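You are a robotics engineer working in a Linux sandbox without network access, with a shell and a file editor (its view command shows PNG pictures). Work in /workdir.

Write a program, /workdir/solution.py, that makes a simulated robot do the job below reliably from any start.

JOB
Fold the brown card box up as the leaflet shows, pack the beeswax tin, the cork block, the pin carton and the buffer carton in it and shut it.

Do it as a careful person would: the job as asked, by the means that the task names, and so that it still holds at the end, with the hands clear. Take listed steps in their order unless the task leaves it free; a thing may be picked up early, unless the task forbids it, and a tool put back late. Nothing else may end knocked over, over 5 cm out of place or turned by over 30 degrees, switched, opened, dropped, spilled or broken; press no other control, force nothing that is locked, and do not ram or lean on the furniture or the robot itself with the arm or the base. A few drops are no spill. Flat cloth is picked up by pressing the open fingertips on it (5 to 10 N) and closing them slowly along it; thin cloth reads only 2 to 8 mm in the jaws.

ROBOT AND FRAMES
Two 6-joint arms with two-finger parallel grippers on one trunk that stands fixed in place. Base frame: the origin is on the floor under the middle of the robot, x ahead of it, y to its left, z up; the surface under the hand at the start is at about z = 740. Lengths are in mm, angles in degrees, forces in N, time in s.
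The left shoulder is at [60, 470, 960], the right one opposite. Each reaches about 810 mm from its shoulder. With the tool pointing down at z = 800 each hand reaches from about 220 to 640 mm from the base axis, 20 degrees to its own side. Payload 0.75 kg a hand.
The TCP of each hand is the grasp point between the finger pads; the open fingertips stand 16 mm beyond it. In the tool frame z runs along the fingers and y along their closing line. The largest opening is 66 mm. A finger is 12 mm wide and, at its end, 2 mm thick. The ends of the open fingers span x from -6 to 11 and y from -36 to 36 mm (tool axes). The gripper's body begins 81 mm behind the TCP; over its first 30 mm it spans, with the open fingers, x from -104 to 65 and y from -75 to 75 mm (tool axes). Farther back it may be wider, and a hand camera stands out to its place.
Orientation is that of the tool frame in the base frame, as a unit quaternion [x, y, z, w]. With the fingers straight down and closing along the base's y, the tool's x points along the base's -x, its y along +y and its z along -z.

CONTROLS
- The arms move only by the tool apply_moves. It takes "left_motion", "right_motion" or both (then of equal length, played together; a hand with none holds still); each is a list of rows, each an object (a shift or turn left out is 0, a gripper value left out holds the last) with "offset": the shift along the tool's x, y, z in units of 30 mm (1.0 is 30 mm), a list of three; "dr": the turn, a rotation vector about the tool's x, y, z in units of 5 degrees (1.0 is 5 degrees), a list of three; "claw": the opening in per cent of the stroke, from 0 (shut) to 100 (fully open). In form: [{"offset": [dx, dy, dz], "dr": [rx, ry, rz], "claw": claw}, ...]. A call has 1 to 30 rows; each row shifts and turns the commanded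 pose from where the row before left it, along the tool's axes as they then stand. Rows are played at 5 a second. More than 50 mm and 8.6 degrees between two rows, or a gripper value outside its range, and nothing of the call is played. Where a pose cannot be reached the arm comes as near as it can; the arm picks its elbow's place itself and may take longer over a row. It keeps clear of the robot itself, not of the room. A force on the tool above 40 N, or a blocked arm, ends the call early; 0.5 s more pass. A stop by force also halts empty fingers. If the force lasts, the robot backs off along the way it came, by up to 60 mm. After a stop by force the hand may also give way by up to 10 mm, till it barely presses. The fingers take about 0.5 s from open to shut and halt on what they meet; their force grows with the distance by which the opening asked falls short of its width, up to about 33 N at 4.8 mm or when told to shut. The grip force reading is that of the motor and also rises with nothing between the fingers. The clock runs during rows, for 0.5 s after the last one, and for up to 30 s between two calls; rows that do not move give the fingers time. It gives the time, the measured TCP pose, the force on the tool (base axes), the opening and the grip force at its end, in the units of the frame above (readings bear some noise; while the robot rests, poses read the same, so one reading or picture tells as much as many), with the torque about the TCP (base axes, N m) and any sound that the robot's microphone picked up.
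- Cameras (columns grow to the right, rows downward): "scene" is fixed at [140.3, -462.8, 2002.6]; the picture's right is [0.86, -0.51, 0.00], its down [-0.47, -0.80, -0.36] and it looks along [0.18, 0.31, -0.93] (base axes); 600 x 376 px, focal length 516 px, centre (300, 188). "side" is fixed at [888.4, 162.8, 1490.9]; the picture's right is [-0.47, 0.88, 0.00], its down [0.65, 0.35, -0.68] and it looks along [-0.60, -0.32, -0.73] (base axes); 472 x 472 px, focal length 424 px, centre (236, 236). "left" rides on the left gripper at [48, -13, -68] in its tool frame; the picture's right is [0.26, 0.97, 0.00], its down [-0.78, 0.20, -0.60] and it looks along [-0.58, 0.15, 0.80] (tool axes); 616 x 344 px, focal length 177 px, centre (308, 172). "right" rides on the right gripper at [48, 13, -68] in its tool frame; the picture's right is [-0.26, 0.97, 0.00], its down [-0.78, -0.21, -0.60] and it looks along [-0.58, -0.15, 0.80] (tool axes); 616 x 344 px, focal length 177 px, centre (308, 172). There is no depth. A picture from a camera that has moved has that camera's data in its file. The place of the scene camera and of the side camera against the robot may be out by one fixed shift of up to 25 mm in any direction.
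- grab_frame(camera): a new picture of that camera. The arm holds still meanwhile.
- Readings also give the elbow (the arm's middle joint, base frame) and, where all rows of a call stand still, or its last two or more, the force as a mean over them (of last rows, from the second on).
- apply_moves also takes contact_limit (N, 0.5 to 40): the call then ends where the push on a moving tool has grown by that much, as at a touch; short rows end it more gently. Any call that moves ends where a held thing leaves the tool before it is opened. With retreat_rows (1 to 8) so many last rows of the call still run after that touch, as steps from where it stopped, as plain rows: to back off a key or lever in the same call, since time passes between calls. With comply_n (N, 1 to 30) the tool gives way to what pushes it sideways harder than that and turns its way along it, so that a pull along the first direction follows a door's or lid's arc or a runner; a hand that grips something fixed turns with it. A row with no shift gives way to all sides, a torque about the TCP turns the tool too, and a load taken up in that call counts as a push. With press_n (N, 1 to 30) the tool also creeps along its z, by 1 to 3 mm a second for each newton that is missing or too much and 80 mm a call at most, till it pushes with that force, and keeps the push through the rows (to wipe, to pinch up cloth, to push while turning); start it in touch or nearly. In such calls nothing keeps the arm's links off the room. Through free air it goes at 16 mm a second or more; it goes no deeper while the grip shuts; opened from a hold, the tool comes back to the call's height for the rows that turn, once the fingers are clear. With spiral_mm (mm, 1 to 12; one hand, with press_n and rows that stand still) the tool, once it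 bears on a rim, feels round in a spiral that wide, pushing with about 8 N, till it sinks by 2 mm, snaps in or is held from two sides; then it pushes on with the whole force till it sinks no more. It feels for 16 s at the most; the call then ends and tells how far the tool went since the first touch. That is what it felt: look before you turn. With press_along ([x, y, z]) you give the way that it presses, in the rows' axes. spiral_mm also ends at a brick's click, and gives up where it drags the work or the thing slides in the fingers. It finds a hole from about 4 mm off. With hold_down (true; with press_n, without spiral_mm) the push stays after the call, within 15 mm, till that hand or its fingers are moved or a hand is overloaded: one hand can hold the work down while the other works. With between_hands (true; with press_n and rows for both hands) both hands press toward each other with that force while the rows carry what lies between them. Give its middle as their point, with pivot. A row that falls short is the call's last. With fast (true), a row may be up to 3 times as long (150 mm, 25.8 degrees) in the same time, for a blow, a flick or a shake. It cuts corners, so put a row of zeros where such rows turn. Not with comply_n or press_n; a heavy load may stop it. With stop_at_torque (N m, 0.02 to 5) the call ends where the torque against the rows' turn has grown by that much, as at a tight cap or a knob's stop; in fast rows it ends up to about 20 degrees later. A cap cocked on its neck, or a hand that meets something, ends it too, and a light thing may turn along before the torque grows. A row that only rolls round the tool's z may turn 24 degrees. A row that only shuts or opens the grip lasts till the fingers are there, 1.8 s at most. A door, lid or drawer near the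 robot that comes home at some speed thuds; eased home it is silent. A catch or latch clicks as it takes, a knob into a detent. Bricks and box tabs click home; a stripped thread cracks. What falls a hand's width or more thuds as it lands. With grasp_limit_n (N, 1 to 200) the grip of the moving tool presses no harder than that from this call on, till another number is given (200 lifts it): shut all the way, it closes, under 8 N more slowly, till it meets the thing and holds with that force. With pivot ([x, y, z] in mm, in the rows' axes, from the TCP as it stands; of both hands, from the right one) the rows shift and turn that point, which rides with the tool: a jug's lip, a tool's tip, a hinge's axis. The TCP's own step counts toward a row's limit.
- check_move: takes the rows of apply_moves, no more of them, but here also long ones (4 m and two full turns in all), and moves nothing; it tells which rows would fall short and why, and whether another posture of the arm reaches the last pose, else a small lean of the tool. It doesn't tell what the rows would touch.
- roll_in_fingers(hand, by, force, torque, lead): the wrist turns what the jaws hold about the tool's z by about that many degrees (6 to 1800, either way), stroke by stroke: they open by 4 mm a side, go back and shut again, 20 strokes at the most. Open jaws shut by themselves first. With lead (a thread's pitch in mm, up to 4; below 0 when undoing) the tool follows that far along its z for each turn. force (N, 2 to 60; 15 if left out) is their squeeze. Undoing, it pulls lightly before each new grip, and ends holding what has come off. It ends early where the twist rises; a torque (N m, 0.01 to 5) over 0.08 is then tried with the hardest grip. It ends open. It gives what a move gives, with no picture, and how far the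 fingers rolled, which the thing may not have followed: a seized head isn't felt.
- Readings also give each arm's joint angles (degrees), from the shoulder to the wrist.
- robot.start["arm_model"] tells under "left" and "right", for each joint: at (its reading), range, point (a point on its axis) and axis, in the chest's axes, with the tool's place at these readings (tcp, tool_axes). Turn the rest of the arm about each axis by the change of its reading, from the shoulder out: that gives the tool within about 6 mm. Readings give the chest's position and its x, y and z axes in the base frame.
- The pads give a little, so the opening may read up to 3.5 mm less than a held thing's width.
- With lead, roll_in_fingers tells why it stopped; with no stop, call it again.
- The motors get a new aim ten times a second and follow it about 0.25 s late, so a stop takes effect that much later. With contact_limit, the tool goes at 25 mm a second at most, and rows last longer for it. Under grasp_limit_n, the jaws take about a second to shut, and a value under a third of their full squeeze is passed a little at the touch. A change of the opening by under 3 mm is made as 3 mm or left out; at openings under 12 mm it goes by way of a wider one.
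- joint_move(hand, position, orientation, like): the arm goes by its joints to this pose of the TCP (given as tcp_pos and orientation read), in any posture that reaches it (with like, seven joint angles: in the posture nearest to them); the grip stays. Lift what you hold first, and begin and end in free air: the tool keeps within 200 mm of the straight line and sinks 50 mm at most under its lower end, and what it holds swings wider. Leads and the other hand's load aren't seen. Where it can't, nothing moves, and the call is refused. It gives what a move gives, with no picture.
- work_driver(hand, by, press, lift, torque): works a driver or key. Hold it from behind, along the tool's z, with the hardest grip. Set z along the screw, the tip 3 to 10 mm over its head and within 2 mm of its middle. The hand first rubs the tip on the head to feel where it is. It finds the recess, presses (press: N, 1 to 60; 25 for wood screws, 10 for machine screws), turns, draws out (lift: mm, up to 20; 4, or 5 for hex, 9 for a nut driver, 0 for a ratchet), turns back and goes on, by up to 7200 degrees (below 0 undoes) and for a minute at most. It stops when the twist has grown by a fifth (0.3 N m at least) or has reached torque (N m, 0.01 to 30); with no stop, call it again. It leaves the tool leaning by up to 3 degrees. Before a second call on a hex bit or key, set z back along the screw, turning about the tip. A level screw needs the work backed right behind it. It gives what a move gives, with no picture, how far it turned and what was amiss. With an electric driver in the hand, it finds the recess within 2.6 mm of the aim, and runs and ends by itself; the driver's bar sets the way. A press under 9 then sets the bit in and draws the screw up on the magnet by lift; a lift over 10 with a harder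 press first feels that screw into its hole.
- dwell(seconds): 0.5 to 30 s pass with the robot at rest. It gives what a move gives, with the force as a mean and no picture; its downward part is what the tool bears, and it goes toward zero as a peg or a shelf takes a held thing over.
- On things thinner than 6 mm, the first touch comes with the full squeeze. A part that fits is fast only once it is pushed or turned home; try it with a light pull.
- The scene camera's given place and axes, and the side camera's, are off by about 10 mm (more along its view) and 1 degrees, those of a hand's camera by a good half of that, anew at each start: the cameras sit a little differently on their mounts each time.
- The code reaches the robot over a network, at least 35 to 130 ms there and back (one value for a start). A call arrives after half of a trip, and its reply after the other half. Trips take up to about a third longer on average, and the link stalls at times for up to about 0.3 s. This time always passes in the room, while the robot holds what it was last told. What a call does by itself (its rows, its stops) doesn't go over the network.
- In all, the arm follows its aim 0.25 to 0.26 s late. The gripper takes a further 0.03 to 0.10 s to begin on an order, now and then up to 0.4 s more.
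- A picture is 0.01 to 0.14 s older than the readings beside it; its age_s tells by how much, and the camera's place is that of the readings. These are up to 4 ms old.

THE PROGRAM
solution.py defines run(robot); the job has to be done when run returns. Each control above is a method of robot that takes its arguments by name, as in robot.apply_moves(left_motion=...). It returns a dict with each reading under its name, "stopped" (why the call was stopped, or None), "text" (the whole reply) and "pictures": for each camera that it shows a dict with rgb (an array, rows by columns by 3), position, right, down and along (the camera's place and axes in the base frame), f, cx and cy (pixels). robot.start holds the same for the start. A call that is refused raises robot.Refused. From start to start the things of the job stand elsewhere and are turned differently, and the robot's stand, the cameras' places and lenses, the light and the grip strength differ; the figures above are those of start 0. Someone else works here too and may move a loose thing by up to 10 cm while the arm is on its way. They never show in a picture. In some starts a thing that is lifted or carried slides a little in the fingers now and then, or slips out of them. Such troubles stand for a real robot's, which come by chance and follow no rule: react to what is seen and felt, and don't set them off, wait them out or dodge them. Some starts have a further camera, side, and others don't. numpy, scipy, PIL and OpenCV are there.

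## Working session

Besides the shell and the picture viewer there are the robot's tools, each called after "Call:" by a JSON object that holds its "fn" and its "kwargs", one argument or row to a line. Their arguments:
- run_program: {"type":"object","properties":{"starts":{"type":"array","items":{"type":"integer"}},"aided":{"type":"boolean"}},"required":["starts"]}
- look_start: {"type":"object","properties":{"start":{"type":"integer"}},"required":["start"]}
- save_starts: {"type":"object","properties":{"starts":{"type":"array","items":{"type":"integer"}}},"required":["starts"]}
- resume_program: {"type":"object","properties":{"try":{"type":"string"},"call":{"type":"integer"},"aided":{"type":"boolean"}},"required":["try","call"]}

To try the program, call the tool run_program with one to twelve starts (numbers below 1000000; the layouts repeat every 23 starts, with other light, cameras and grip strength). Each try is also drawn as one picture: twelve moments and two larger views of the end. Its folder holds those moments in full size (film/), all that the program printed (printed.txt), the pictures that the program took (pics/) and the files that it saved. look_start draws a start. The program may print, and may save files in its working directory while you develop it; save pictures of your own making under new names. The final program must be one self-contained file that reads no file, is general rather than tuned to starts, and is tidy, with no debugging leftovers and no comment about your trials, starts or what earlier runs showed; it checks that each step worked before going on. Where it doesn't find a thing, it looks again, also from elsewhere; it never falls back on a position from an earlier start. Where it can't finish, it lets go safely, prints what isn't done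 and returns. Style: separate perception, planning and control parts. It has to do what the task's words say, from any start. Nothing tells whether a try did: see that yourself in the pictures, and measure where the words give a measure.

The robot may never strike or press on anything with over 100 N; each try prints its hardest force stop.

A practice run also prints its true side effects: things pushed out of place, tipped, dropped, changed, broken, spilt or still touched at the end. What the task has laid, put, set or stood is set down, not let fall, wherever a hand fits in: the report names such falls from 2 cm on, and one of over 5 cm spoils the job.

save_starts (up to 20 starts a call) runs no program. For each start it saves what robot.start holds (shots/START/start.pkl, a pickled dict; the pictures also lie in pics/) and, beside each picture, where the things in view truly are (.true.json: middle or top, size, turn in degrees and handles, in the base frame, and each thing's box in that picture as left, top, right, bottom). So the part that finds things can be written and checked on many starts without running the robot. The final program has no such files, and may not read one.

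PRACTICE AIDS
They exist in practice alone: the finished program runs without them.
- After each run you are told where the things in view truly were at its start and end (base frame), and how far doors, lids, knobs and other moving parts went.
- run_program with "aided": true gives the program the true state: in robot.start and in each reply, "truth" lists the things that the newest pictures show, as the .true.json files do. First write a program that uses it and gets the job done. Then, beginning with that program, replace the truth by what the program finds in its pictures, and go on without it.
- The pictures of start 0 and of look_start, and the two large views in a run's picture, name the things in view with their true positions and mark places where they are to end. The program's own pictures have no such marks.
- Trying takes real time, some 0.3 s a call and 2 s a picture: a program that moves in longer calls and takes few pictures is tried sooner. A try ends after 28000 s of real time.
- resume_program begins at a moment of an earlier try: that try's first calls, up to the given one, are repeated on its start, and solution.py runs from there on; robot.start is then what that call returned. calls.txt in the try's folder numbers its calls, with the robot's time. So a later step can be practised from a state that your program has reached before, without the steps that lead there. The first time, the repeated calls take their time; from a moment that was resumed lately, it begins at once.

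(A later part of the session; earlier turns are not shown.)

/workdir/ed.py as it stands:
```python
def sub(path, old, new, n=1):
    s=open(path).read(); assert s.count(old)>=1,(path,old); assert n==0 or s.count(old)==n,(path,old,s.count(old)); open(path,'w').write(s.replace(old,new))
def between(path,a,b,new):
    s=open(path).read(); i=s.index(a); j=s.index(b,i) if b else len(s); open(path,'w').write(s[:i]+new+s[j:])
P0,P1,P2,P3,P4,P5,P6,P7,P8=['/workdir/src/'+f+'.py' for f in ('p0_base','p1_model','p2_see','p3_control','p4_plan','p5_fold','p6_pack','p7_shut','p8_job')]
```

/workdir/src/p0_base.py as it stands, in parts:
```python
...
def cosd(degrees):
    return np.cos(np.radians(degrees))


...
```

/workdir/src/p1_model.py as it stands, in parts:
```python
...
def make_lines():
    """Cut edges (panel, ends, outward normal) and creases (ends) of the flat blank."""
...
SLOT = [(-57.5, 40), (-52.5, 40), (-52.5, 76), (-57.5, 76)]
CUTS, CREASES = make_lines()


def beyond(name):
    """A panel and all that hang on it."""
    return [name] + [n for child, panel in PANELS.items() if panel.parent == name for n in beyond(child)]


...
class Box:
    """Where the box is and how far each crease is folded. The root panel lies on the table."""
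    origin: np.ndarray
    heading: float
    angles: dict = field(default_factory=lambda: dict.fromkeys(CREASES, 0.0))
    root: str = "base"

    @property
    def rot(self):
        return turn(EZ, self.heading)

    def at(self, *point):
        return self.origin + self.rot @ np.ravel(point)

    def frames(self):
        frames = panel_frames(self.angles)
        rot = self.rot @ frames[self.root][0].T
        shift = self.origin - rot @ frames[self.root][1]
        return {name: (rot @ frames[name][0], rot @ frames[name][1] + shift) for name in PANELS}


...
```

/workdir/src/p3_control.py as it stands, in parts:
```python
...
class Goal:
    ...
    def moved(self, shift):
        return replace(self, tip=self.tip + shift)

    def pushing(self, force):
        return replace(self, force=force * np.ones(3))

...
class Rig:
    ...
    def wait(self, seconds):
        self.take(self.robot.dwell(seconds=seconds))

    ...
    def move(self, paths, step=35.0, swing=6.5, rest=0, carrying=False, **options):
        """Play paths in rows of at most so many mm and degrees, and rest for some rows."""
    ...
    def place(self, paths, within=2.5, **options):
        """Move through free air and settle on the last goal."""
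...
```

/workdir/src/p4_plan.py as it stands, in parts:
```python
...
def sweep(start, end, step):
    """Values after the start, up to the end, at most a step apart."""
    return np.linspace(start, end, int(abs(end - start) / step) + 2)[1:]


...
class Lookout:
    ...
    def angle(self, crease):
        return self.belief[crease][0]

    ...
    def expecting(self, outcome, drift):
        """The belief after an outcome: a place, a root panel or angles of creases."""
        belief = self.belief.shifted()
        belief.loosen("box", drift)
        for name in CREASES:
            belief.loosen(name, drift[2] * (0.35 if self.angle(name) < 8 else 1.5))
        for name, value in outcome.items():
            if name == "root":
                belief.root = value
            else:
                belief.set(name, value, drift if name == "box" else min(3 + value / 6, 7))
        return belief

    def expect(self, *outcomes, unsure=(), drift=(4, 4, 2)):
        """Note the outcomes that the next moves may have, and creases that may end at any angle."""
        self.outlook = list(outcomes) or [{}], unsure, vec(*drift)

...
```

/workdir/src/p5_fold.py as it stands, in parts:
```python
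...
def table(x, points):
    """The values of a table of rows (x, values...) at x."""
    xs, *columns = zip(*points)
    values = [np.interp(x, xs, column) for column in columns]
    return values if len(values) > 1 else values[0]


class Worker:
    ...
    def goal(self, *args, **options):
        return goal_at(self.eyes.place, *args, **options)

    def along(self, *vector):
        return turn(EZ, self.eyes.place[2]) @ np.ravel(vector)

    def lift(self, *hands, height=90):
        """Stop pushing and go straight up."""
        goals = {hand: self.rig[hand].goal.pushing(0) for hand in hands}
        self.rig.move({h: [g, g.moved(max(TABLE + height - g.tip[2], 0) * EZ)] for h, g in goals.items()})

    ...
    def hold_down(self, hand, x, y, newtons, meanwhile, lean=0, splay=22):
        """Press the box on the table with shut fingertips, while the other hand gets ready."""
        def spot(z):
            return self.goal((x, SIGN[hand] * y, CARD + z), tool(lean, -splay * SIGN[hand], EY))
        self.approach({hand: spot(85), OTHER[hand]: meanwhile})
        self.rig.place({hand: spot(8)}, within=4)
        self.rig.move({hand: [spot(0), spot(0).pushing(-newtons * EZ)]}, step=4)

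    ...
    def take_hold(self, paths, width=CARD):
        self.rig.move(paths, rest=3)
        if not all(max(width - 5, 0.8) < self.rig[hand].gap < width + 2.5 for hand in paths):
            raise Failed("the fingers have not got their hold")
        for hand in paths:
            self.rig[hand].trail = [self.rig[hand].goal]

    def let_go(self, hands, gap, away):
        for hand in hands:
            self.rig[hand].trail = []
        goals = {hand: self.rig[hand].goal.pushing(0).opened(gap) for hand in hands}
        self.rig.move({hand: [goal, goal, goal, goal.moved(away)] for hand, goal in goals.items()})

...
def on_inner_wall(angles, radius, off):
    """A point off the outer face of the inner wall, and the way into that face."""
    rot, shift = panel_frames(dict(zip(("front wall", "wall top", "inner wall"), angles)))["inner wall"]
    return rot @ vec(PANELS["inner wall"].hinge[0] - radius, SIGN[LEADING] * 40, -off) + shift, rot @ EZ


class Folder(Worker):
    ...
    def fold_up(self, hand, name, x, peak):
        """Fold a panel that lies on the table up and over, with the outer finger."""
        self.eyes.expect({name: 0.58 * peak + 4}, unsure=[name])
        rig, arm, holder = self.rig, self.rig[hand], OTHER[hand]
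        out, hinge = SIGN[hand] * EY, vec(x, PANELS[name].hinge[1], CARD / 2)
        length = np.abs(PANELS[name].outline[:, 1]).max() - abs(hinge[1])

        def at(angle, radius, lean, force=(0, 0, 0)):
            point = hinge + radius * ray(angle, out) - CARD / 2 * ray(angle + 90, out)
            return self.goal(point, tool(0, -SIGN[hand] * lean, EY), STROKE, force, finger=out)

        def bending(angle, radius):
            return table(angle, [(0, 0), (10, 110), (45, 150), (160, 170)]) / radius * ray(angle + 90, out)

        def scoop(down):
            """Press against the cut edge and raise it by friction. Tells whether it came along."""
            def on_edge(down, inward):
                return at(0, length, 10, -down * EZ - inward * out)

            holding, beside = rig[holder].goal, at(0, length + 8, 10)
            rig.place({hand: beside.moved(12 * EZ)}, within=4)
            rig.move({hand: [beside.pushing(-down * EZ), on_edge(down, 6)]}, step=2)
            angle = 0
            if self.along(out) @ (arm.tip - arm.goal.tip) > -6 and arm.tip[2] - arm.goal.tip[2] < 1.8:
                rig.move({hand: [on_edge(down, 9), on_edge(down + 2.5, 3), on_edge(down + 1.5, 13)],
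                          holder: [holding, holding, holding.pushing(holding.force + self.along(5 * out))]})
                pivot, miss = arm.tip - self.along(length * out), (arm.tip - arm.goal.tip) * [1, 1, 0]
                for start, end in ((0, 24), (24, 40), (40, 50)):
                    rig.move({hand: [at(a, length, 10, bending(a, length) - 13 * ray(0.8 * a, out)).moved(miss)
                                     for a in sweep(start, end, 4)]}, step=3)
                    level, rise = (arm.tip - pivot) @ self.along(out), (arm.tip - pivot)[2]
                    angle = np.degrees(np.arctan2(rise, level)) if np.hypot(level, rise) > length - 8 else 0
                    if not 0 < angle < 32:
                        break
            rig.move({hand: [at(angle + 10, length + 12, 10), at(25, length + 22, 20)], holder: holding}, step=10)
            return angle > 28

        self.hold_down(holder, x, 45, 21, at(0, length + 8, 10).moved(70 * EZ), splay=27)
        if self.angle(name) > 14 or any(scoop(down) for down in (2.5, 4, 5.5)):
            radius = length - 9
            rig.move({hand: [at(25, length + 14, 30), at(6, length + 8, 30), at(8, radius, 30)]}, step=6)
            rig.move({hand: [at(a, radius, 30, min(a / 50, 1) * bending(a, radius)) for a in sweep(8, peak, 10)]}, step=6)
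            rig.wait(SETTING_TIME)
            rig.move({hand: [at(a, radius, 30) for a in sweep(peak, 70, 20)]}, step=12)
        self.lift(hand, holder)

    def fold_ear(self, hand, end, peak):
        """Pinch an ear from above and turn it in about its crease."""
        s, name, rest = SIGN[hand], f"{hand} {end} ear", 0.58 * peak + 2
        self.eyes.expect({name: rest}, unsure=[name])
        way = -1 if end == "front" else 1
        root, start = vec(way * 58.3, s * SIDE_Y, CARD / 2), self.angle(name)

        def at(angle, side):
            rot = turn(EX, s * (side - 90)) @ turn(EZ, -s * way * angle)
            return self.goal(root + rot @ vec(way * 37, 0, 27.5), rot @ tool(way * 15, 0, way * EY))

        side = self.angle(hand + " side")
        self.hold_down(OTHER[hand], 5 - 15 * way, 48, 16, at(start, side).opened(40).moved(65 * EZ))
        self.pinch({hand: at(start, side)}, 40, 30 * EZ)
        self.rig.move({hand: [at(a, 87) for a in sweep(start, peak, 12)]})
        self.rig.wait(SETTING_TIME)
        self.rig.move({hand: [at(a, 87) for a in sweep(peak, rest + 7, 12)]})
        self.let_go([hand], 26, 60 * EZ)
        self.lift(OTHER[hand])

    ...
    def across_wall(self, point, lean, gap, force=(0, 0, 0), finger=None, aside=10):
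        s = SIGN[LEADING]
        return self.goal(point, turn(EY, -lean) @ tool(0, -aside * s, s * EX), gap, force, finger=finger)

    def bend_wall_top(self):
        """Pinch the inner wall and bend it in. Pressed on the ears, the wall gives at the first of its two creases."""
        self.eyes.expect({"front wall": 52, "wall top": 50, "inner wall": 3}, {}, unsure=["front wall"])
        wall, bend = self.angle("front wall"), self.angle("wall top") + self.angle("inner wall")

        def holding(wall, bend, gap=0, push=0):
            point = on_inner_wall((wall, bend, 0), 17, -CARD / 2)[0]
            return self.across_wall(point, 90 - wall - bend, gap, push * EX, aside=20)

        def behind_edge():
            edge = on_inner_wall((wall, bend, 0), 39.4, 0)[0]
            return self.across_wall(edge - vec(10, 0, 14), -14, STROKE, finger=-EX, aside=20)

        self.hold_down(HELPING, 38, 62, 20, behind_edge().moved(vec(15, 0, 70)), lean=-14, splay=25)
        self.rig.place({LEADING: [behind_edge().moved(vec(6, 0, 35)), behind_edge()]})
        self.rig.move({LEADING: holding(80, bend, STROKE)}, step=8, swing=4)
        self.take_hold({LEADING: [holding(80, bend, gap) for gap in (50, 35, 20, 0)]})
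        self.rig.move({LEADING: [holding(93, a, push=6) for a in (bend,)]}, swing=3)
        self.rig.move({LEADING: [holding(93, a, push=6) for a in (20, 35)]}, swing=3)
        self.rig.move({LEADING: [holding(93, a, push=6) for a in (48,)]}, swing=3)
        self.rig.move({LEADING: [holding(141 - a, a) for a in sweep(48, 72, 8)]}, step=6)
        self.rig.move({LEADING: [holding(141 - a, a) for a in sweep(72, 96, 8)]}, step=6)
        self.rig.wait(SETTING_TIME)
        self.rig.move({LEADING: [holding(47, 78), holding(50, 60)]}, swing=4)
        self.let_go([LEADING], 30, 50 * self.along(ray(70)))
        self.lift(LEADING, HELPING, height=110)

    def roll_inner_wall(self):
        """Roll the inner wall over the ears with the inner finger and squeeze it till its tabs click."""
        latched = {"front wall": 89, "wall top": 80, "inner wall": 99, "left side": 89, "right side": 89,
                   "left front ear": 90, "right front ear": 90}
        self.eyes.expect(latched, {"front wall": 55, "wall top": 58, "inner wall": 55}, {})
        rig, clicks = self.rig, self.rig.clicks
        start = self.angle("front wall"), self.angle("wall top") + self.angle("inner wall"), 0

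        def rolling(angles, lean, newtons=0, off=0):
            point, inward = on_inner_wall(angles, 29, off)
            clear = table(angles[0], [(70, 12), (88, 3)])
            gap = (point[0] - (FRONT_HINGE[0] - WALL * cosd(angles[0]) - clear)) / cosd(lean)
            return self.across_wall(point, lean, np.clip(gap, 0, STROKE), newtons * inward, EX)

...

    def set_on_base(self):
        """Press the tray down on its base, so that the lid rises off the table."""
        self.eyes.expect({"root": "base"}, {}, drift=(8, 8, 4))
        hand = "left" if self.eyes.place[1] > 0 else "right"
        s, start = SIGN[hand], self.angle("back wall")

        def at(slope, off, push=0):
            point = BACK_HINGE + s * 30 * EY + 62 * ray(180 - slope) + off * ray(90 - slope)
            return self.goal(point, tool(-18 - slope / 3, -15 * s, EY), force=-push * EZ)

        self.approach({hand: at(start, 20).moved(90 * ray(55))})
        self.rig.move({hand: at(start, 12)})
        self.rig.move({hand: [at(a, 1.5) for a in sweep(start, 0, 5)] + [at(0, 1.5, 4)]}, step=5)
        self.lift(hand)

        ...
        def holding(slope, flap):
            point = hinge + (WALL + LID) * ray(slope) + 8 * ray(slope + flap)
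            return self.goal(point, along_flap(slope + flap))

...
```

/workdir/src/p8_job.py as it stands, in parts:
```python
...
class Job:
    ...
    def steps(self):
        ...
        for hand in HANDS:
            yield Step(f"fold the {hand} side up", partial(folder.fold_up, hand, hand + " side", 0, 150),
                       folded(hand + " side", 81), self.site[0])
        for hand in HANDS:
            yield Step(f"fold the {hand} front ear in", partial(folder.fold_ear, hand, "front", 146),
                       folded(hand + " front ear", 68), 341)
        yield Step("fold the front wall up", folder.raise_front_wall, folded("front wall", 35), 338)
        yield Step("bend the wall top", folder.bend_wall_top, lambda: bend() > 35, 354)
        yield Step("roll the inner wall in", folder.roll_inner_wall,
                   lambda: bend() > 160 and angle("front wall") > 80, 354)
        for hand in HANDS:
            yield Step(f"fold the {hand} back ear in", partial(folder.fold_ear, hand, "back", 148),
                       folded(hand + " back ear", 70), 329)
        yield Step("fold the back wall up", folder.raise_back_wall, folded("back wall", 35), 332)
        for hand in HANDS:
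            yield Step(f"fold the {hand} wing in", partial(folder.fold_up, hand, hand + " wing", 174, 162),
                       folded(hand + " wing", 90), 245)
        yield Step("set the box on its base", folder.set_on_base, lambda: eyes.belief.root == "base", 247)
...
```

```bash
cd /workdir && python3 - <<'E'
from ed import *
sub(P5,'return self.across_wall(point, 90 - wall - bend, gap, push * EX, aside=20)','return self.across_wall(point, 90 - wall - bend, gap, -push * ray(180 - wall), aside=20)')
between(P5,'        self.rig.move({LEADING: [holding(93, a, push=6) for a in (bend,)]}','        self.rig.wait(SETTING_TIME)\n        self.rig.move({LEADING: [holding(47','''        self.rig.move({LEADING: [holding(84, a, push=min(a, 16)) for a in (8, 16)]}, swing=3)
        self.rig.move({LEADING: [holding(84, a, push=16) for a in (30,)]}, swing=3)
        self.rig.move({LEADING: [holding(82, a, push=16) for a in (45,)]}, swing=3)
        self.rig.move({LEADING: [holding(80, a, push=14) for a in (61,)]}, swing=3)
        self.rig.move({LEADING: [holding(141 - a, a, push=11) for a in sweep(61, 76, 8)]}, step=6)
        self.rig.move({LEADING: [holding(141 - a, a, push=10) for a in sweep(76, 92, 8)]}, step=6)
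''')
E
./R "resume=('073_start0',116),upto=9"
```

```text
(no output)
```

Call:
{"fn": "resume_program", "kwargs": {
  "try": "073_start0",
  "call": 116,
  "aided": true
}}

```text
start 0: the program ran to its end; ended at 549 s after 66 calls; force stops 0; side effects: none; picture: runs/077_start0/film.png
truly, at the start (base frame, mm): brown card box middle [328.0, -99.0, 741.0], turned -83.0 degrees; beeswax tin middle [407.0, 185.0, 758.0], turned -88.0 degrees; brown card box inside top [329.0, -99.0, 743.0], turned -83.0 degrees; cork block middle [324.0, 183.0, 758.0], turned -80.0 degrees; pin carton middle [322.0, -381.0, 758.0], turned 95.0 degrees; buffer carton middle [404.0, -366.0, 758.0], turned 106.0 degrees; brown card box right back ear middle [424.0, -216.0, 741.0], turned to 0.0 degrees (shut 90.0, open 0.0); brown card box right side middle [342.0, -226.0, 741.0], turned to 0.0 degrees (shut 90.0, open 0.0); spare goods board middle [369.0, -373.0, 744.0], turned 100.0 degrees; brown card box right lid wing middle [504.0, -197.0, 741.0], turned to 0.0 degrees (shut 90.0, open 0.0); brown card box right front ear middle [257.0, -236.0, 741.0], turned to -0.0 degrees (shut 90.0, open 0.0); brown card box back wall middle [410.0, -89.0, 741.0], turned to -0.0 degrees (shut 90.0, open 0.0); brown card box left side middle [313.0, 29.0, 741.0], turned to 0.0 degrees (shut 90.0, open 0.0); brown card box left front ear middle [228.0, 19.0, 741.0], turned to -0.0 degrees (shut 90.0, open 0.0); brown card box lid middle [488.0, -80.0, 741.0], turned to -0.0 degrees (shut 90.0, open 0.0); brown card box front wall middle [245.0, -108.0, 741.0], turned to -0.0 degrees (shut 90.0, open 0.0)
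truly, at the end (base frame, mm): brown card box middle [352.0, -53.0, 741.0], turned -89.0 degrees; beeswax tin middle [407.0, 185.0, 758.0], turned -88.0 degrees; brown card box inside top [353.0, -53.0, 743.0], turned -89.0 degrees; cork block middle [324.0, 183.0, 758.0], turned -80.0 degrees; pin carton middle [322.0, -381.0, 758.0], turned 95.0 degrees; buffer carton middle [404.0, -366.0, 758.0], turned 106.0 degrees; brown card box right side middle [353.0, -160.0, 763.0], turned to 88.7 degrees (shut 90.0, open 0.0); brown card box left side middle [350.0, 54.0, 763.0], turned to 88.8 degrees (shut 90.0, open 0.0); brown card box left back ear middle [432.0, 61.0, 763.0], turned to -14.2 degrees (shut 90.0, open 0.0); brown card box right back ear middle [435.0, -164.0, 763.0], turned to -12.8 degrees (shut 90.0, open 0.0); brown card box right front ear middle [294.0, -134.0, 764.0], turned to 89.5 degrees (shut 90.0, open 0.0); brown card box left front ear middle [292.0, 26.0, 764.0], turned to 89.5 degrees (shut 90.0, open 0.0); finish goods board middle [359.0, 184.0, 744.0], turned -88.0 degrees; brown card box wall top middle [293.0, -54.0, 785.0], turned to 79.5 degrees (shut 90.0, open 0.0); brown card box inner wall middle [297.0, -54.0, 765.0], turned to 99.4 degrees (shut 90.0, open 0.0); brown card box front wall middle [290.0, -54.0, 763.0], turned to 89.4 degrees (shut 90.0, open 0.0)
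truly, parts that move: brown card box right back ear turns from 90 (shut) to 0 (open) degrees: 0 at the start, -12.9 to 0 on the way, -12.8 at the end; brown card box right side turns from 90 (shut) to 0 (open) degrees: 0 at the start, 0 to 91.9 on the way, 88.7 at the end; brown card box right lid wing turns from 90 (shut) to 0 (open) degrees: 0 at the start, 0 to 0.4 on the way, 0.4 at the end; brown card box right front ear turns from 90 (shut) to 0 (open) degrees: -0 at the start, -0 to 105.5 on the way, 89.5 at the end; brown card box back wall turns from 90 (shut) to 0 (open) degrees: -0 at the start, -0 to 0.9 on the way, 0.1 at the end; brown card box left side turns from 90 (shut) to 0 (open) degrees: 0 at the start, 0 to 91.9 on the way, 88.8 at the end; brown card box left front ear turns from 90 (shut) to 0 (open) degrees: -0 at the start, -0 to 106.9 on the way, 89.5 at the end; brown card box lid turns from 90 (shut) to 0 (open) degrees: -0 at the start, -0.1 to -0 on the way, -0.1 at the end
```

```bash
cd /workdir && ./L 077 7 8 | cut -c1-200 | sed -n 8,42p
```

```text
#124 take_hold:55 R(-74.2,-39.1,67.1) e(-2.4,0.9,-0.2) P(-1,-4,-1) w1.9  | FW=76 WT=3 IW=3 
#125 bend_wall:248 R(-63.4,-39.1,67.9) e(-1.5,0.9,0.4) P(2,0,-16) w1.8  | box=351,-56,0 FW=81 WT=10 IW=9 
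#126 bend_wall:249 R(-50.2,-39.0,67.2) e(6.2,1.0,1.3) P(2,-1,-18) w1.8  | LFE=93 RFE=92 FW=91 WT=12 
#127 bend_wall:250 R(-43.4,-39.0,64.4) e(9.9,1.0,1.4) P(2,0,-20) w1.8  | LFE=107 RFE=106 FW=94 WT=20 IW=12 
#128 bend_wall:251 R(-38.2,-39.1,59.9) e(12.5,0.9,1.2) P(0,0,-20) w1.9  | WT=36 
#129 bend_wall:252 R(-42.9,-38.8,60.5) e(18.5,1.2,5.1) P(-5,-6,-11) w1.8  | LFE=93 RFE=94 FW=88 WT=39 
#130 bend_wall:253 R(-47.9,-38.7,59.7) e(23.6,1.3,10.8) P(-3,-3,-15) w1.9  | LFE=87 RFE=87 FW=81 WT=48 
#131 bend_wall:254  | box=350,-56,0 FW=78 WT=54 IW=8 
#132 bend_wall:255 R(-77.6,-38.9,59.1) e(3.6,1.1,2.5) P(-4,-4,0) w1.9  | FW=54 WT=47 
#133 let_go:65 R(-64.9,-40.1,105.3) e(-0.8,-0.1,1.7) P(-1,0,2) w29.8  | WT=31 IW=2 
#134 lift:33 L(38.3,63.2,110.1) e(0.3,1.2,0.1) P(0,0,3) R(-64.4,-39.5,110.6) e(-0.3,0.5,0.6) P(0,-1,4) w29.8  |  
  FIT 154 0.71 339 base (349,-55,-0) off(-1.4,1.4,-0.1) LS=78(+0) RS=79(+1) LFE=87(-0) RFE=87(-1) LBE=-15(-0) RBE=-13(+0) FW=53(+0) WT=31(+0) 
#138 approach:37 L(37.0,62.8,86.2) e(-1.0,0.8,-1.8) P(4,-4,-1) R(-56.0,-40.5,130.3) e(1.2,-0.6,0.8) P(1,2,-1)  |  
  gl 121 0.69 276 base (348,-54,-0) off(-1.6,1.7,-0.1) LS=79(+1) RS=79(+1) LFE=86(-0) RFE=87(+0) LBE=-15(-1) RBE=-13(+0) FW=54(+1) WT=31(-0) 
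#141 hold_down:45 L(36.0,63.2,8.9) e(-2.0,1.2,-2.1) P(4,-3,-2)  |  
#142 hold_down:46 L(39.7,60.4,2.3) e(1.7,-1.6,-0.7) P(-5,6,-21)  |  
#143 bend_wall:245 R(-71.0,-40.7,58.9) e(1.2,-0.7,-0.6) P(-1,-1,-1)  |  
#144 bend_wall:246 R(-62.1,-39.8,65.5) e(-1.0,0.2,-0.6) P(3,3,-1)  |  
#145 take_hold:55 R(-63.3,-39.4,66.7) e(-2.2,0.6,0.6) P(3,2,-7) w1.9  | box=350,-55,0 FW=73 WT=39 IW=0 
#146 bend_wall:248 R(-76.8,-39.5,62.7) e(-14.9,0.5,-4.8) P(9,6,-17) w2.0  | FW=57 WT=47 
#147 bend_wall:249 R(-68.6,-39.4,61.2) e(-12.2,0.6,-4.6) P(11,7,-19) w2.2  | box=351,-55,0 FW=60 WT=58 
#148 bend_wall:250 R(-59.4,-39.2,59.0) e(-6.1,0.8,-3.9) P(9,5,-20) w2.4  | FW=66 WT=65 IW=2 
#149 bend_wall:251 R(-53.2,-39.1,54.6) e(-2.5,0.9,-4.2) P(7,4,-19) w2.6  | FW=68 WT=77 
#150 bend_wall:252 R(-54.5,-39.2,56.4) e(6.9,0.8,1.1) P(1,-1,-12) w2.1  | WT=73 
#151 bend_wall:253 R(-58.4,-38.9,54.8) e(13.2,1.1,6.0) P(2,-3,-14) w2.1  | FW=62 WT=78 
#152 bend_wall:254  | box=351,-54,0 
#153 bend_wall:255 R(-78.8,-38.8,58.3) e(2.3,1.2,1.7) P(-2,-1,0) w1.8  | FW=49 WT=58 IW=4 
#154 let_go:65 R(-62.8,-39.2,102.6) e(1.3,0.8,-1.0) P(0,-1,4) w29.8  | WT=45 IW=1 
#155 lift:33 L(39.7,60.4,112.1) e(1.7,-1.6,2.1) P(-1,0,2) R(-63.2,-39.3,110.7) e(0.9,0.7,0.7) P(0,-1,3) w29.8  |  
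  FIT 154 0.71 334 base (349,-53,0) off(-2.2,1.2,0.4) LS=78(+0) RS=79(+1) LFE=86(-1) RFE=87(-1) LBE=-15(-1) RBE=-13(+0) FW=49(-0) WT=43(-1) 
== 8 roll the inner wall in @ 158 t=511 real=68 
#159 approach:37 L(25.1,56.4,87.7) e(1.1,0.4,-0.3) P(3,-3,-2) R(-104.1,-40.8,119.1) e(-1.0,-0.8,-1.2) P(1,1,-1)  |  
  gl 138 0.68 325 base (349,-53,0) off(-2.4,1.5,0.3) LS=79(+1) RS=79(+1) LFE=86(-1) RFE=87(-0) LBE=-15(-1) RBE=-13(-0) FW=49(-0) WT=45(-0) 
#162 hold_down:45 L(22.8,55.8,12.9) e(-1.2,-0.2,1.9) P(0,0,-1)  |  
#163 hold_down:46 L(24.0,55.5,2.2) e(-0.0,-0.5,-0.8) P(-3,4,-23)  |  
```

```bash
cd /workdir && ./L 077 8 8 | cut -c1-200 | sed -n 6,42p
```

```text
#164 roll_inne:279 R(-102.9,-39.8,72.9) e(0.0,0.5,2.6) P(-1,0,-2)  |  
#165 roll_inne:283 R(-98.1,-39.7,69.8) e(-2.5,0.3,0.8) P(2,3,-2) w13.1  | WT=47 
#166 roll_inne:283 R(-82.1,-38.9,69.2) e(-1.3,1.1,0.4) P(2,3,-2) w28.9  | FW=65 WT=51 
#167 roll_inne:283 R(-69.7,-40.0,59.0) e(1.1,-0.0,0.4) P(-1,-2,-4) w41.2  | FW=76 WT=64 IW=4 
#168 roll_inne:283 R(-62.1,-40.5,45.3) e(2.0,-0.5,0.1) P(-2,-1,-8) w47.5  | LS=85 RS=84 LFE=98 RFE=98 FW=82 WT=80 IW=8 
#169 roll_inne:283 R(-56.5,-40.5,37.1) e(-0.8,-0.5,-3.1) P(0,2,-6) w44.9  | LS=90 RS=90 RFE=100 FW=86 WT=92 
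#170 roll_inne:283 R(-54.3,-40.6,35.6) e(-7.3,-0.6,-0.6) P(7,9,-17) w38.9  | LS=92 RS=92 RFE=98 WT=95 IW=13 
#171 roll_inne:283 R(-51.5,-39.7,36.2) e(-3.3,0.3,9.0) P(8,16,-29) w33.8  | IW=18 
#172 roll_inne:283 R(-50.2,-40.0,32.9) e(1.2,0.0,12.8) P(-1,8,-16) w27.8  | box=351,-53,0 LFE=94 RFE=94 WT=86 IW=40 
#173 roll_inne:284 R(-53.9,-39.5,20.0) e(4.1,0.5,-1.0) P(0,-6,5) w18.3  | box=350,-53,0 LFE=90 RFE=90 FW=89 WT=97 IW=60 
#174 roll_inne:287 R(-53.5,-39.2,22.0) e(4.5,0.8,1.0) P(8,6,-6) w19.5  | LS=90 RS=89 LFE=92 RFE=92 FW=91 WT=89 IW=69 
#175 roll_inne:287 R(-56.8,-39.4,23.4) e(1.2,0.6,2.4) P(3,-2,2) w9.3  | box=351,-53,0 LFE=90 RFE=90 WT=69 IW=111 
#176 roll_inne:287 R(-58.1,-39.0,21.5) e(-0.1,1.0,0.5) P(11,7,-9) w11.6 heard: click, click | box=351,-53,1 WT=80 IW=101 
#177 roll_inne:288 R(-56.5,-38.7,21.9) e(1.5,1.3,1.9) P(3,0,-5) w8.4  | box=351,-52,1 
#178 let_go:65 R(-58.3,-38.3,98.7) e(-0.3,1.7,-1.3) P(1,0,2) w30.4  | FW=89 IW=99 
#179 lift:33 L(22.1,55.9,87.5) e(-1.9,-0.1,-2.5) P(1,0,3)  | box=352,-53,1 
  FIT 121 0.69 281 base (350,-52,1) off(-2.4,0.9,-0.4) LS=89(-0) RS=90(+1) LFE=95(+5) RFE=94(+5) LBE=-15(-1) RBE=-13(-0) FW=101(+12) WT=80(+1) IW=99(-0) 
```

```bash
cd /workdir && python3 - <<'E'
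from ed import *
between(P5,'    def bend_wall_top','    def set_on_base','''    def bend_wall_top(self):
        """Pinch the inner wall and bend it in. A push down along the wall makes the lower crease give."""
        self.eyes.expect({"front wall": 50, "wall top": 44, "inner wall": 2}, {}, unsure=["front wall"])
        wall, bend = self.angle("front wall"), self.angle("wall top") + self.angle("inner wall")

        def holding(wall, bend, push=0, pull=0, gap=0):
            point = on_inner_wall((wall, bend, 0), 17, -CARD / 2)[0]
            force = -push * ray(180 - wall) - pull * ray(90 - wall)
            return self.across_wall(point, 90 - wall - bend, gap, force, aside=20)

        def behind_edge():
            edge = on_inner_wall((wall, bend, 0), 39.4, 0)[0]
            return self.across_wall(edge - vec(10, 0, 14), -14, STROKE, finger=-EX, aside=20)

        self.hold_down(HELPING, 38, 62, 20, behind_edge().moved(vec(15, 0, 70)), lean=-14, splay=25)
        self.rig.place({LEADING: [behind_edge().moved(vec(6, 0, 35)), behind_edge()]})
        self.rig.move({LEADING: holding(80, bend, gap=STROKE)}, step=8, swing=4)
        self.take_hold({LEADING: [holding(80, bend, gap=gap) for gap in (50, 35, 20, 0)]})
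        course = [(84, 8, 8, 0), (84, 16, 16, 0), (83, 30, 16, 0), (81, 46, 15, 1), (75, 64, 12, 3), (62, 79, 9, 5), (52, 89, 7, 5)]
        for stage in course:
            if stage[1] > bend:
                self.rig.move({LEADING: [holding(*stage)]}, step=6, swing=3)
        self.rig.wait(SETTING_TIME)
        self.rig.move({LEADING: [holding(50, 72), holding(50, 56)]}, swing=4)
        self.let_go([LEADING], 30, 50 * self.along(ray(70)))
        self.lift(LEADING, HELPING, height=110)

    def roll_inner_wall(self):
        """Roll the inner wall over the ears with the inner finger and squeeze it till its tabs click."""
        self.eyes.expect(LATCHED, {"front wall": 53, "wall top": 56, "inner wall": 56}, {"wall top": 55, "inner wall": 15})
        rig, clicks = self.rig, self.rig.clicks
        start = self.angle("front wall"), self.angle("wall top"), self.angle("inner wall")

        def rolling(angles, lean, newtons=0, off=0):
            point, inward = on_inner_wall(angles, 31, off)
            clear = table(angles[0], [(70, 12), (88, 3)])
            gap = (point[0] - (FRONT_HINGE[0] - WALL * cosd(angles[0]) - clear)) / cosd(lean)
            return self.across_wall(point, lean, np.clip(gap, 0, STROKE), newtons * inward, EX)

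        def tucking(x, z, lean=0):
            gap = (x + 63) / cosd(lean) if x > -56 else 0
            return self.across_wall((x, SIGN[LEADING] * 40, z), lean, gap, (4, 0, 0), EX)

        ready = rolling(start, 4, off=14)
        self.hold_down(HELPING, 24, 56, 20, ready.moved(50 * EZ), lean=-10, splay=24)
        rig.place({LEADING: ready}, within=4)
        course = [((60, 60, 0), 6, 1), ((66, 78, 2), 10, 3), ((71, 94, 4), 14, 5), ((79, 95, 6), 15, 6),
                  ((86, 90, 16), 12, 6), ((88, 90, 36), 7, 5), ((90, 90, 58), 3, 4)]
        rig.move({LEADING: rolling(start, 4)}, step=5)
        for stage in course:
            if sum(stage[0]) > sum(start):
                rig.move({LEADING: rolling(*stage)}, step=5)
        rig.move({LEADING: [tucking(-46, 17), tucking(-52, 19), tucking(-58, 20, 8)]}, step=4, swing=3, rest=2)
        for lean in (-15, 10, -18, 12, -18):
            if rig.clicks < clicks + 2:
                rig.move({LEADING: tucking(-58, 20, lean)}, swing=3, rest=2)
        rig.move({LEADING: tucking(-58, 20)}, swing=3)
        self.let_go([LEADING], 30, 80 * EZ)
        self.lift(HELPING)

''')
sub(P1,'CUTS, CREASES = make_lines()\n','''CUTS, CREASES = make_lines()
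LATCHED = {"front wall": 89.5, "wall top": 79.5, "inner wall": 99.5, "left side": 89, "right side": 89,
           "left front ear": 89.5, "right front ear": 89.5}      # once the inner wall's tabs are home
''')
sub(P4,'''                belief.set(name, value, drift if name == "box" else min(3 + value / 6, 7))
''','''                belief.set(name, value, drift if name == "box" else min(3 + value / 6, 7))
        if belief.latched:
            for name, value in LATCHED.items():
                belief.set(name, value, 1.0)
''')
sub(P2,'''    @property
    def box(self):''','''    @property
    def latched(self):
        return self["wall top"][0] + self["inner wall"][0] > 160

    @property
    def box(self):''')
sub(P8,'''folder.roll_inner_wall,
                   lambda: bend() > 160 and angle("front wall") > 80, 354)''','''folder.roll_inner_wall, lambda: eyes.belief.latched, 354)''')
E
./L 073_start4 2 3 | cut -c1-190 | grep -v "^  gl\|approach"
```

```text
== 2 fold the left side up @ 38 t=67 real=56 
#42 hold_down:45 R(1.1,-46.3,12.2) e(1.1,-1.3,1.2) P(-1,0,-1)  |  
#43 hold_down:46 R(1.5,-45.3,3.0) e(1.5,-0.3,0.0) P(0,0,-28)  | box=345,-102,-2 
#44 scoop:143 L(-0.1,127.1,16.5) e(-0.1,1.9,-1.2) P(0,0,-1)  |  
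#45 scoop:144 L(0.8,118.5,6.5) e(0.8,1.3,0.8) P(5,-14,-10)  |  
#46 scoop:147 L(2.9,116.2,6.6) e(2.9,-1.0,0.9) P(3,-21,0) R(2.1,-47.3,3.0) e(2.1,-2.3,0.0) P(2,11,-24)  | box=346,-104,-3 
#47 scoop:151 L(3.2,115.2,14.8) e(0.3,2.1,-8.6) P(1,-16,4)  | LS=11 
#48 scoop:151 L(4.0,112.2,24.1) e(1.1,5.1,-9.7) P(2,-18,-2)  | box=346,-105,-3 LS=25 
#49 scoop:151 L(4.3,104.7,35.5) e(1.4,2.8,-3.8) P(5,-23,-11)  | LS=43 
#50 scoop:157 L(-0.3,136.6,40.1) e(-0.3,1.4,1.1) P(-3,4,2) R(2.5,-47.9,2.8) e(2.5,-2.9,-0.2) P(1,4,-32)  | LS=17 
#51 fold_up:163 L(0.4,115.0,21.6) e(0.4,3.0,0.3) P(3,-4,-2)  |  
#52 fold_up:164 L(-0.2,50.7,39.9) e(-0.2,1.6,3.6) P(5,-12,-13)  | LS=143 LFE=-15 LBE=-15 
#53 fold_up:165  | box=347,-105,-3 LS=148 LFE=-36 LBE=-36 
#54 fold_up:166 L(-1.0,91.1,49.4) e(-1.0,0.0,-0.2) P(-4,3,2)  | LS=89 LFE=-17 LBE=-17 
#55 lift:33 L(-0.7,91.4,90.3) e(-0.7,0.4,0.3) P(-1,0,3) R(-0.5,-44.6,90.0) e(-0.5,0.4,0.0) P(0,0,2)  | box=346,-105,-3 
  FIT 93 0.62 291 base (346,-106,-3) off(-0.3,-1.3,-0.1) LS=88(-0) LFE=-13(+5) LBE=-10(+7) 
== 3 fold the right side up @ 58 t=133 real=110 
#62 hold_down:45 L(-3.2,46.2,11.3) e(-3.2,1.2,0.3) P(4,-3,-2)  |  
#63 hold_down:46 L(-1.2,44.7,3.4) e(-1.2,-0.3,0.4) P(-4,6,-21)  | box=346,-104,-3 
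#64 scoop:143 R(0.5,-124.2,17.9) e(0.5,1.0,0.2) P(0,0,-2)  |  
#65 scoop:144 R(-1.1,-126.0,5.9) e(-1.1,-8.8,0.1) P(10,21,-24)  |  
#66 scoop:147 L(-1.0,45.2,3.4) e(-1.0,0.2,0.4) P(2,-2,-5) R(0.4,-121.5,6.3) e(0.4,-4.3,0.5) P(-2,-3,-1)  | box=347,-103,-3 stopped in row 5 (right hand): the force on the tool passed its lim
  PRINT Interrupted: stopped in row 5 (right hand): the force on the tool passed its limit at 41 N (the readings are from after the stop); the commanded pose is now the me
#67 let_go:65 R(-1.0,-135.2,55.0) e(-1.6,-4.3,-5.5) P(-1,-2,2)  |  
#68 lift:33 R(-0.3,-134.7,147.6) e(-0.9,-3.8,-2.4) P(-1,-1,3)  |  
#69 let_go:65 L(-3.4,70.9,48.3) e(-2.9,0.9,-4.2) P(-3,4,3)  | box=346,-102,-3 
#70 lift:33 L(-4.2,72.4,147.4) e(-3.7,2.4,-2.6) P(-1,1,2)  |  
  FIT 110 0.63 294 base (345,-104,-3) off(-1.0,-2.4,-0.0) LS=88(-0) LFE=-15(+2) LBE=-15(+2) 
#79 hold_down:45 L(-0.4,45.1,9.1) e(-0.4,0.1,-1.9) P(3,-3,-2)  |  
#80 hold_down:46 L(-0.9,46.3,3.6) e(-0.9,1.3,0.6) P(-5,9,-22)  | box=346,-101,-3 
#81 scoop:143 R(1.1,-124.0,18.8) e(1.1,1.2,1.1) P(0,0,-2)  | box=345,-101,-3 
#82 scoop:144 R(0.1,-126.8,5.7) e(0.1,-9.6,0.0) P(10,22,-26)  |  
#83 scoop:147 L(-0.9,47.9,3.1) e(-0.9,2.9,0.1) P(1,-9,-22) R(1.9,-114.2,7.8) e(1.9,3.0,2.1) P(4,17,-8)  | box=345,-99,-3 
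#84 scoop:151 R(1.9,-112.7,18.6) e(0.1,-1.6,-4.8) P(1,15,4)  | box=346,-99,-3 RS=15 
#85 scoop:151 R(-7.4,-82.1,36.8) e(-9.3,23.0,3.0) P(-1,0,4)  | RS=4 
#86 scoop:157 L(-1.0,47.8,3.2) e(-1.0,2.8,0.2) P(-3,6,-23) R(0.7,-137.1,37.0) e(0.7,-1.9,-2.0) P(-3,-2,3)  |  
#87 scoop:143 R(1.0,-124.8,18.0) e(1.0,0.4,0.3) P(3,2,-1)  |  
#88 scoop:144 R(1.1,-124.0,6.0) e(1.1,-6.8,0.2) P(5,17,-20)  | box=345,-99,-3 
#89 scoop:147 L(-1.5,46.2,5.9) e(-1.5,1.2,2.9) P(1,-1,0) R(-1.4,-112.2,7.7) e(-1.4,5.0,2.0) P(0,0,-0)  | box=345,-97,-3 stopped in row 5 (left hand): the force on the tool passed its limit a
  PRINT Interrupted: stopped in row 5 (left hand): the force on the tool passed its limit at 40 N (the readings are from after the stop); the commanded pose is now the mea
#90 let_go:65 R(-5.4,-122.9,62.3) e(-3.4,-0.6,0.6) P(-3,-2,3)  |  
#91 lift:33 R(-1.7,-123.1,148.8) e(0.3,-0.7,-1.2) P(1,-1,2)  |  
#92 let_go:65 L(2.4,73.8,50.0) e(3.3,2.8,-5.0) P(-4,5,2)  | box=345,-96,-3 
#93 lift:33 L(-0.4,74.2,146.9) e(0.5,3.1,-3.1) P(-1,0,2)  |  
  FIT 114 0.64 292 base (344,-98,-3) off(-1.1,-2.0,-0.2) LS=88(-0) LFE=-16(+1) LBE=-16(+1) 
#102 hold_down:45 L(-0.4,44.8,10.1) e(-0.4,-0.2,-0.9) P(2,-4,-2)  |  
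#103 hold_down:46 L(0.4,44.3,3.6) e(0.4,-0.7,0.6) P(-4,7,-24)  | box=344,-94,-3 
#104 scoop:143 R(0.4,-122.4,20.3) e(0.4,2.8,2.5) P(0,0,-1)  |  
#105 scoop:144 R(-0.6,-125.5,5.9) e(-0.6,-8.3,0.1) P(7,17,-20)  |  
#106 scoop:147 L(0.1,45.8,3.4) e(0.1,0.8,0.4) P(-1,-5,-20) R(-0.1,-113.9,8.0) e(-0.1,3.3,2.2) P(5,16,-2)  | box=344,-93,-3 
#107 scoop:151 R(0.2,-111.6,20.0) e(0.3,-0.9,-3.4) P(0,13,2)  | RS=20 
#108 scoop:151 R(0.3,-105.3,31.7) e(0.5,-0.6,-2.1) P(2,15,-3)  | RS=38 
#109 scoop:157 L(0.2,46.0,3.4) e(0.2,1.0,0.4) P(-5,7,-26) R(0.6,-138.0,36.6) e(0.6,-2.8,-2.3) P(-3,-2,2)  | RS=16 
#110 fold_up:163 R(1.4,-115.3,17.9) e(1.4,-3.3,-3.4) P(1,1,-2)  |  
#111 fold_up:164 R(0.7,-51.3,37.8) e(0.7,-2.3,1.4) P(8,12,-18)  | box=344,-92,-3 RS=142 RFE=-14 RBE=-14 
#112 fold_up:165  | box=344,-91,-3 RS=148 RFE=-33 RBE=-33 
#113 fold_up:166 R(0.6,-94.3,46.7) e(0.6,-3.3,-2.9) P(-2,-2,2)  | RS=88 RFE=-16 RBE=-16 
#114 lift:33 L(0.4,45.6,90.8) e(0.4,0.6,0.8) P(0,0,3) R(1.7,-93.9,86.4) e(1.7,-2.9,-3.6) P(0,1,3)  |  
  FIT 110 0.62 311 base (343,-94,-3) off(-1.0,-3.2,0.3) LS=88(-1) RS=88(-0) LFE=-16(+1) RFE=-10(+6) LBE=-17(+1) RBE=-6(+10) 
```

```bash
cd /workdir && python3 - <<'E'
from ed import *
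between(P5,'        def scoop(down):','        if self.angle(name) > 14','''        def scoop(down):
            """Stand the finger on the table, slide the cut edge up to it and raise that by friction."""
            def on_edge(down, inward):
                return at(0, length, 10, -down * EZ - inward * out)

            def holding(shift, down, outward):
                return spot.moved(self.along(shift * out)).pushing(self.along(outward * out) - down * EZ)

            rig.move({holder: [holding(0, 8, 0), holding(-9, 8, -3)]}, step=3)
            rig.place({hand: on_edge(0, 0).moved(12 * EZ)}, within=3)
            rig.move({hand: on_edge(down, 0)}, step=3)
            angle = 0
            if arm.tip[2] - arm.goal.tip[2] < 1.8:
                rig.move({hand: [on_edge(down, 0), on_edge(down, 2), on_edge(down, 12)],
                          holder: [holding(-7, 8, 3), holding(2, 8, 4), holding(1, 16, 7)]}, step=3)
                pivot, miss = arm.tip - self.along(length * out), (arm.tip - arm.goal.tip) * [1, 1, 0]
                for start, end in ((0, 24), (24, 40), (40, 50)):
                    rig.move({hand: [at(a, length, 10, bending(a, length) - 13 * ray(0.8 * a, out)).moved(miss)
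                                     for a in sweep(start, end, 4)]}, step=3)
                    level, rise = (arm.tip - pivot) @ self.along(out), (arm.tip - pivot)[2]
                    angle = np.degrees(np.arctan2(rise, level)) if np.hypot(level, rise) > length - 8 else 0
                    if not 0 < angle < 32:
                        break
            rig.move({hand: [at(angle + 10, length + 12, 10), at(25, length + 22, 20)], holder: holding(0, 16, 0)}, step=10)
            return angle > 28

        self.hold_down(holder, x, 45, 16, at(0, length + 8, 10).moved(70 * EZ), splay=27)
        spot = rig[holder].goal
''')
sub(P5,'for down in (2.5, 4, 5.5))','for down in (3, 4.5, 6))')
sub(P5,'self.eyes.expect({name: 0.58 * peak + 4}, unsure=[name])','self.eyes.expect(dict.fromkeys(beyond(name), -15) | {name: 0.58 * peak + 2}, unsure=[name])')
sub(P4,'min(3 + value / 6, 7)','min(3 + abs(value) / 6, 7)')
E
./R ""
```

```text
(no output)
```

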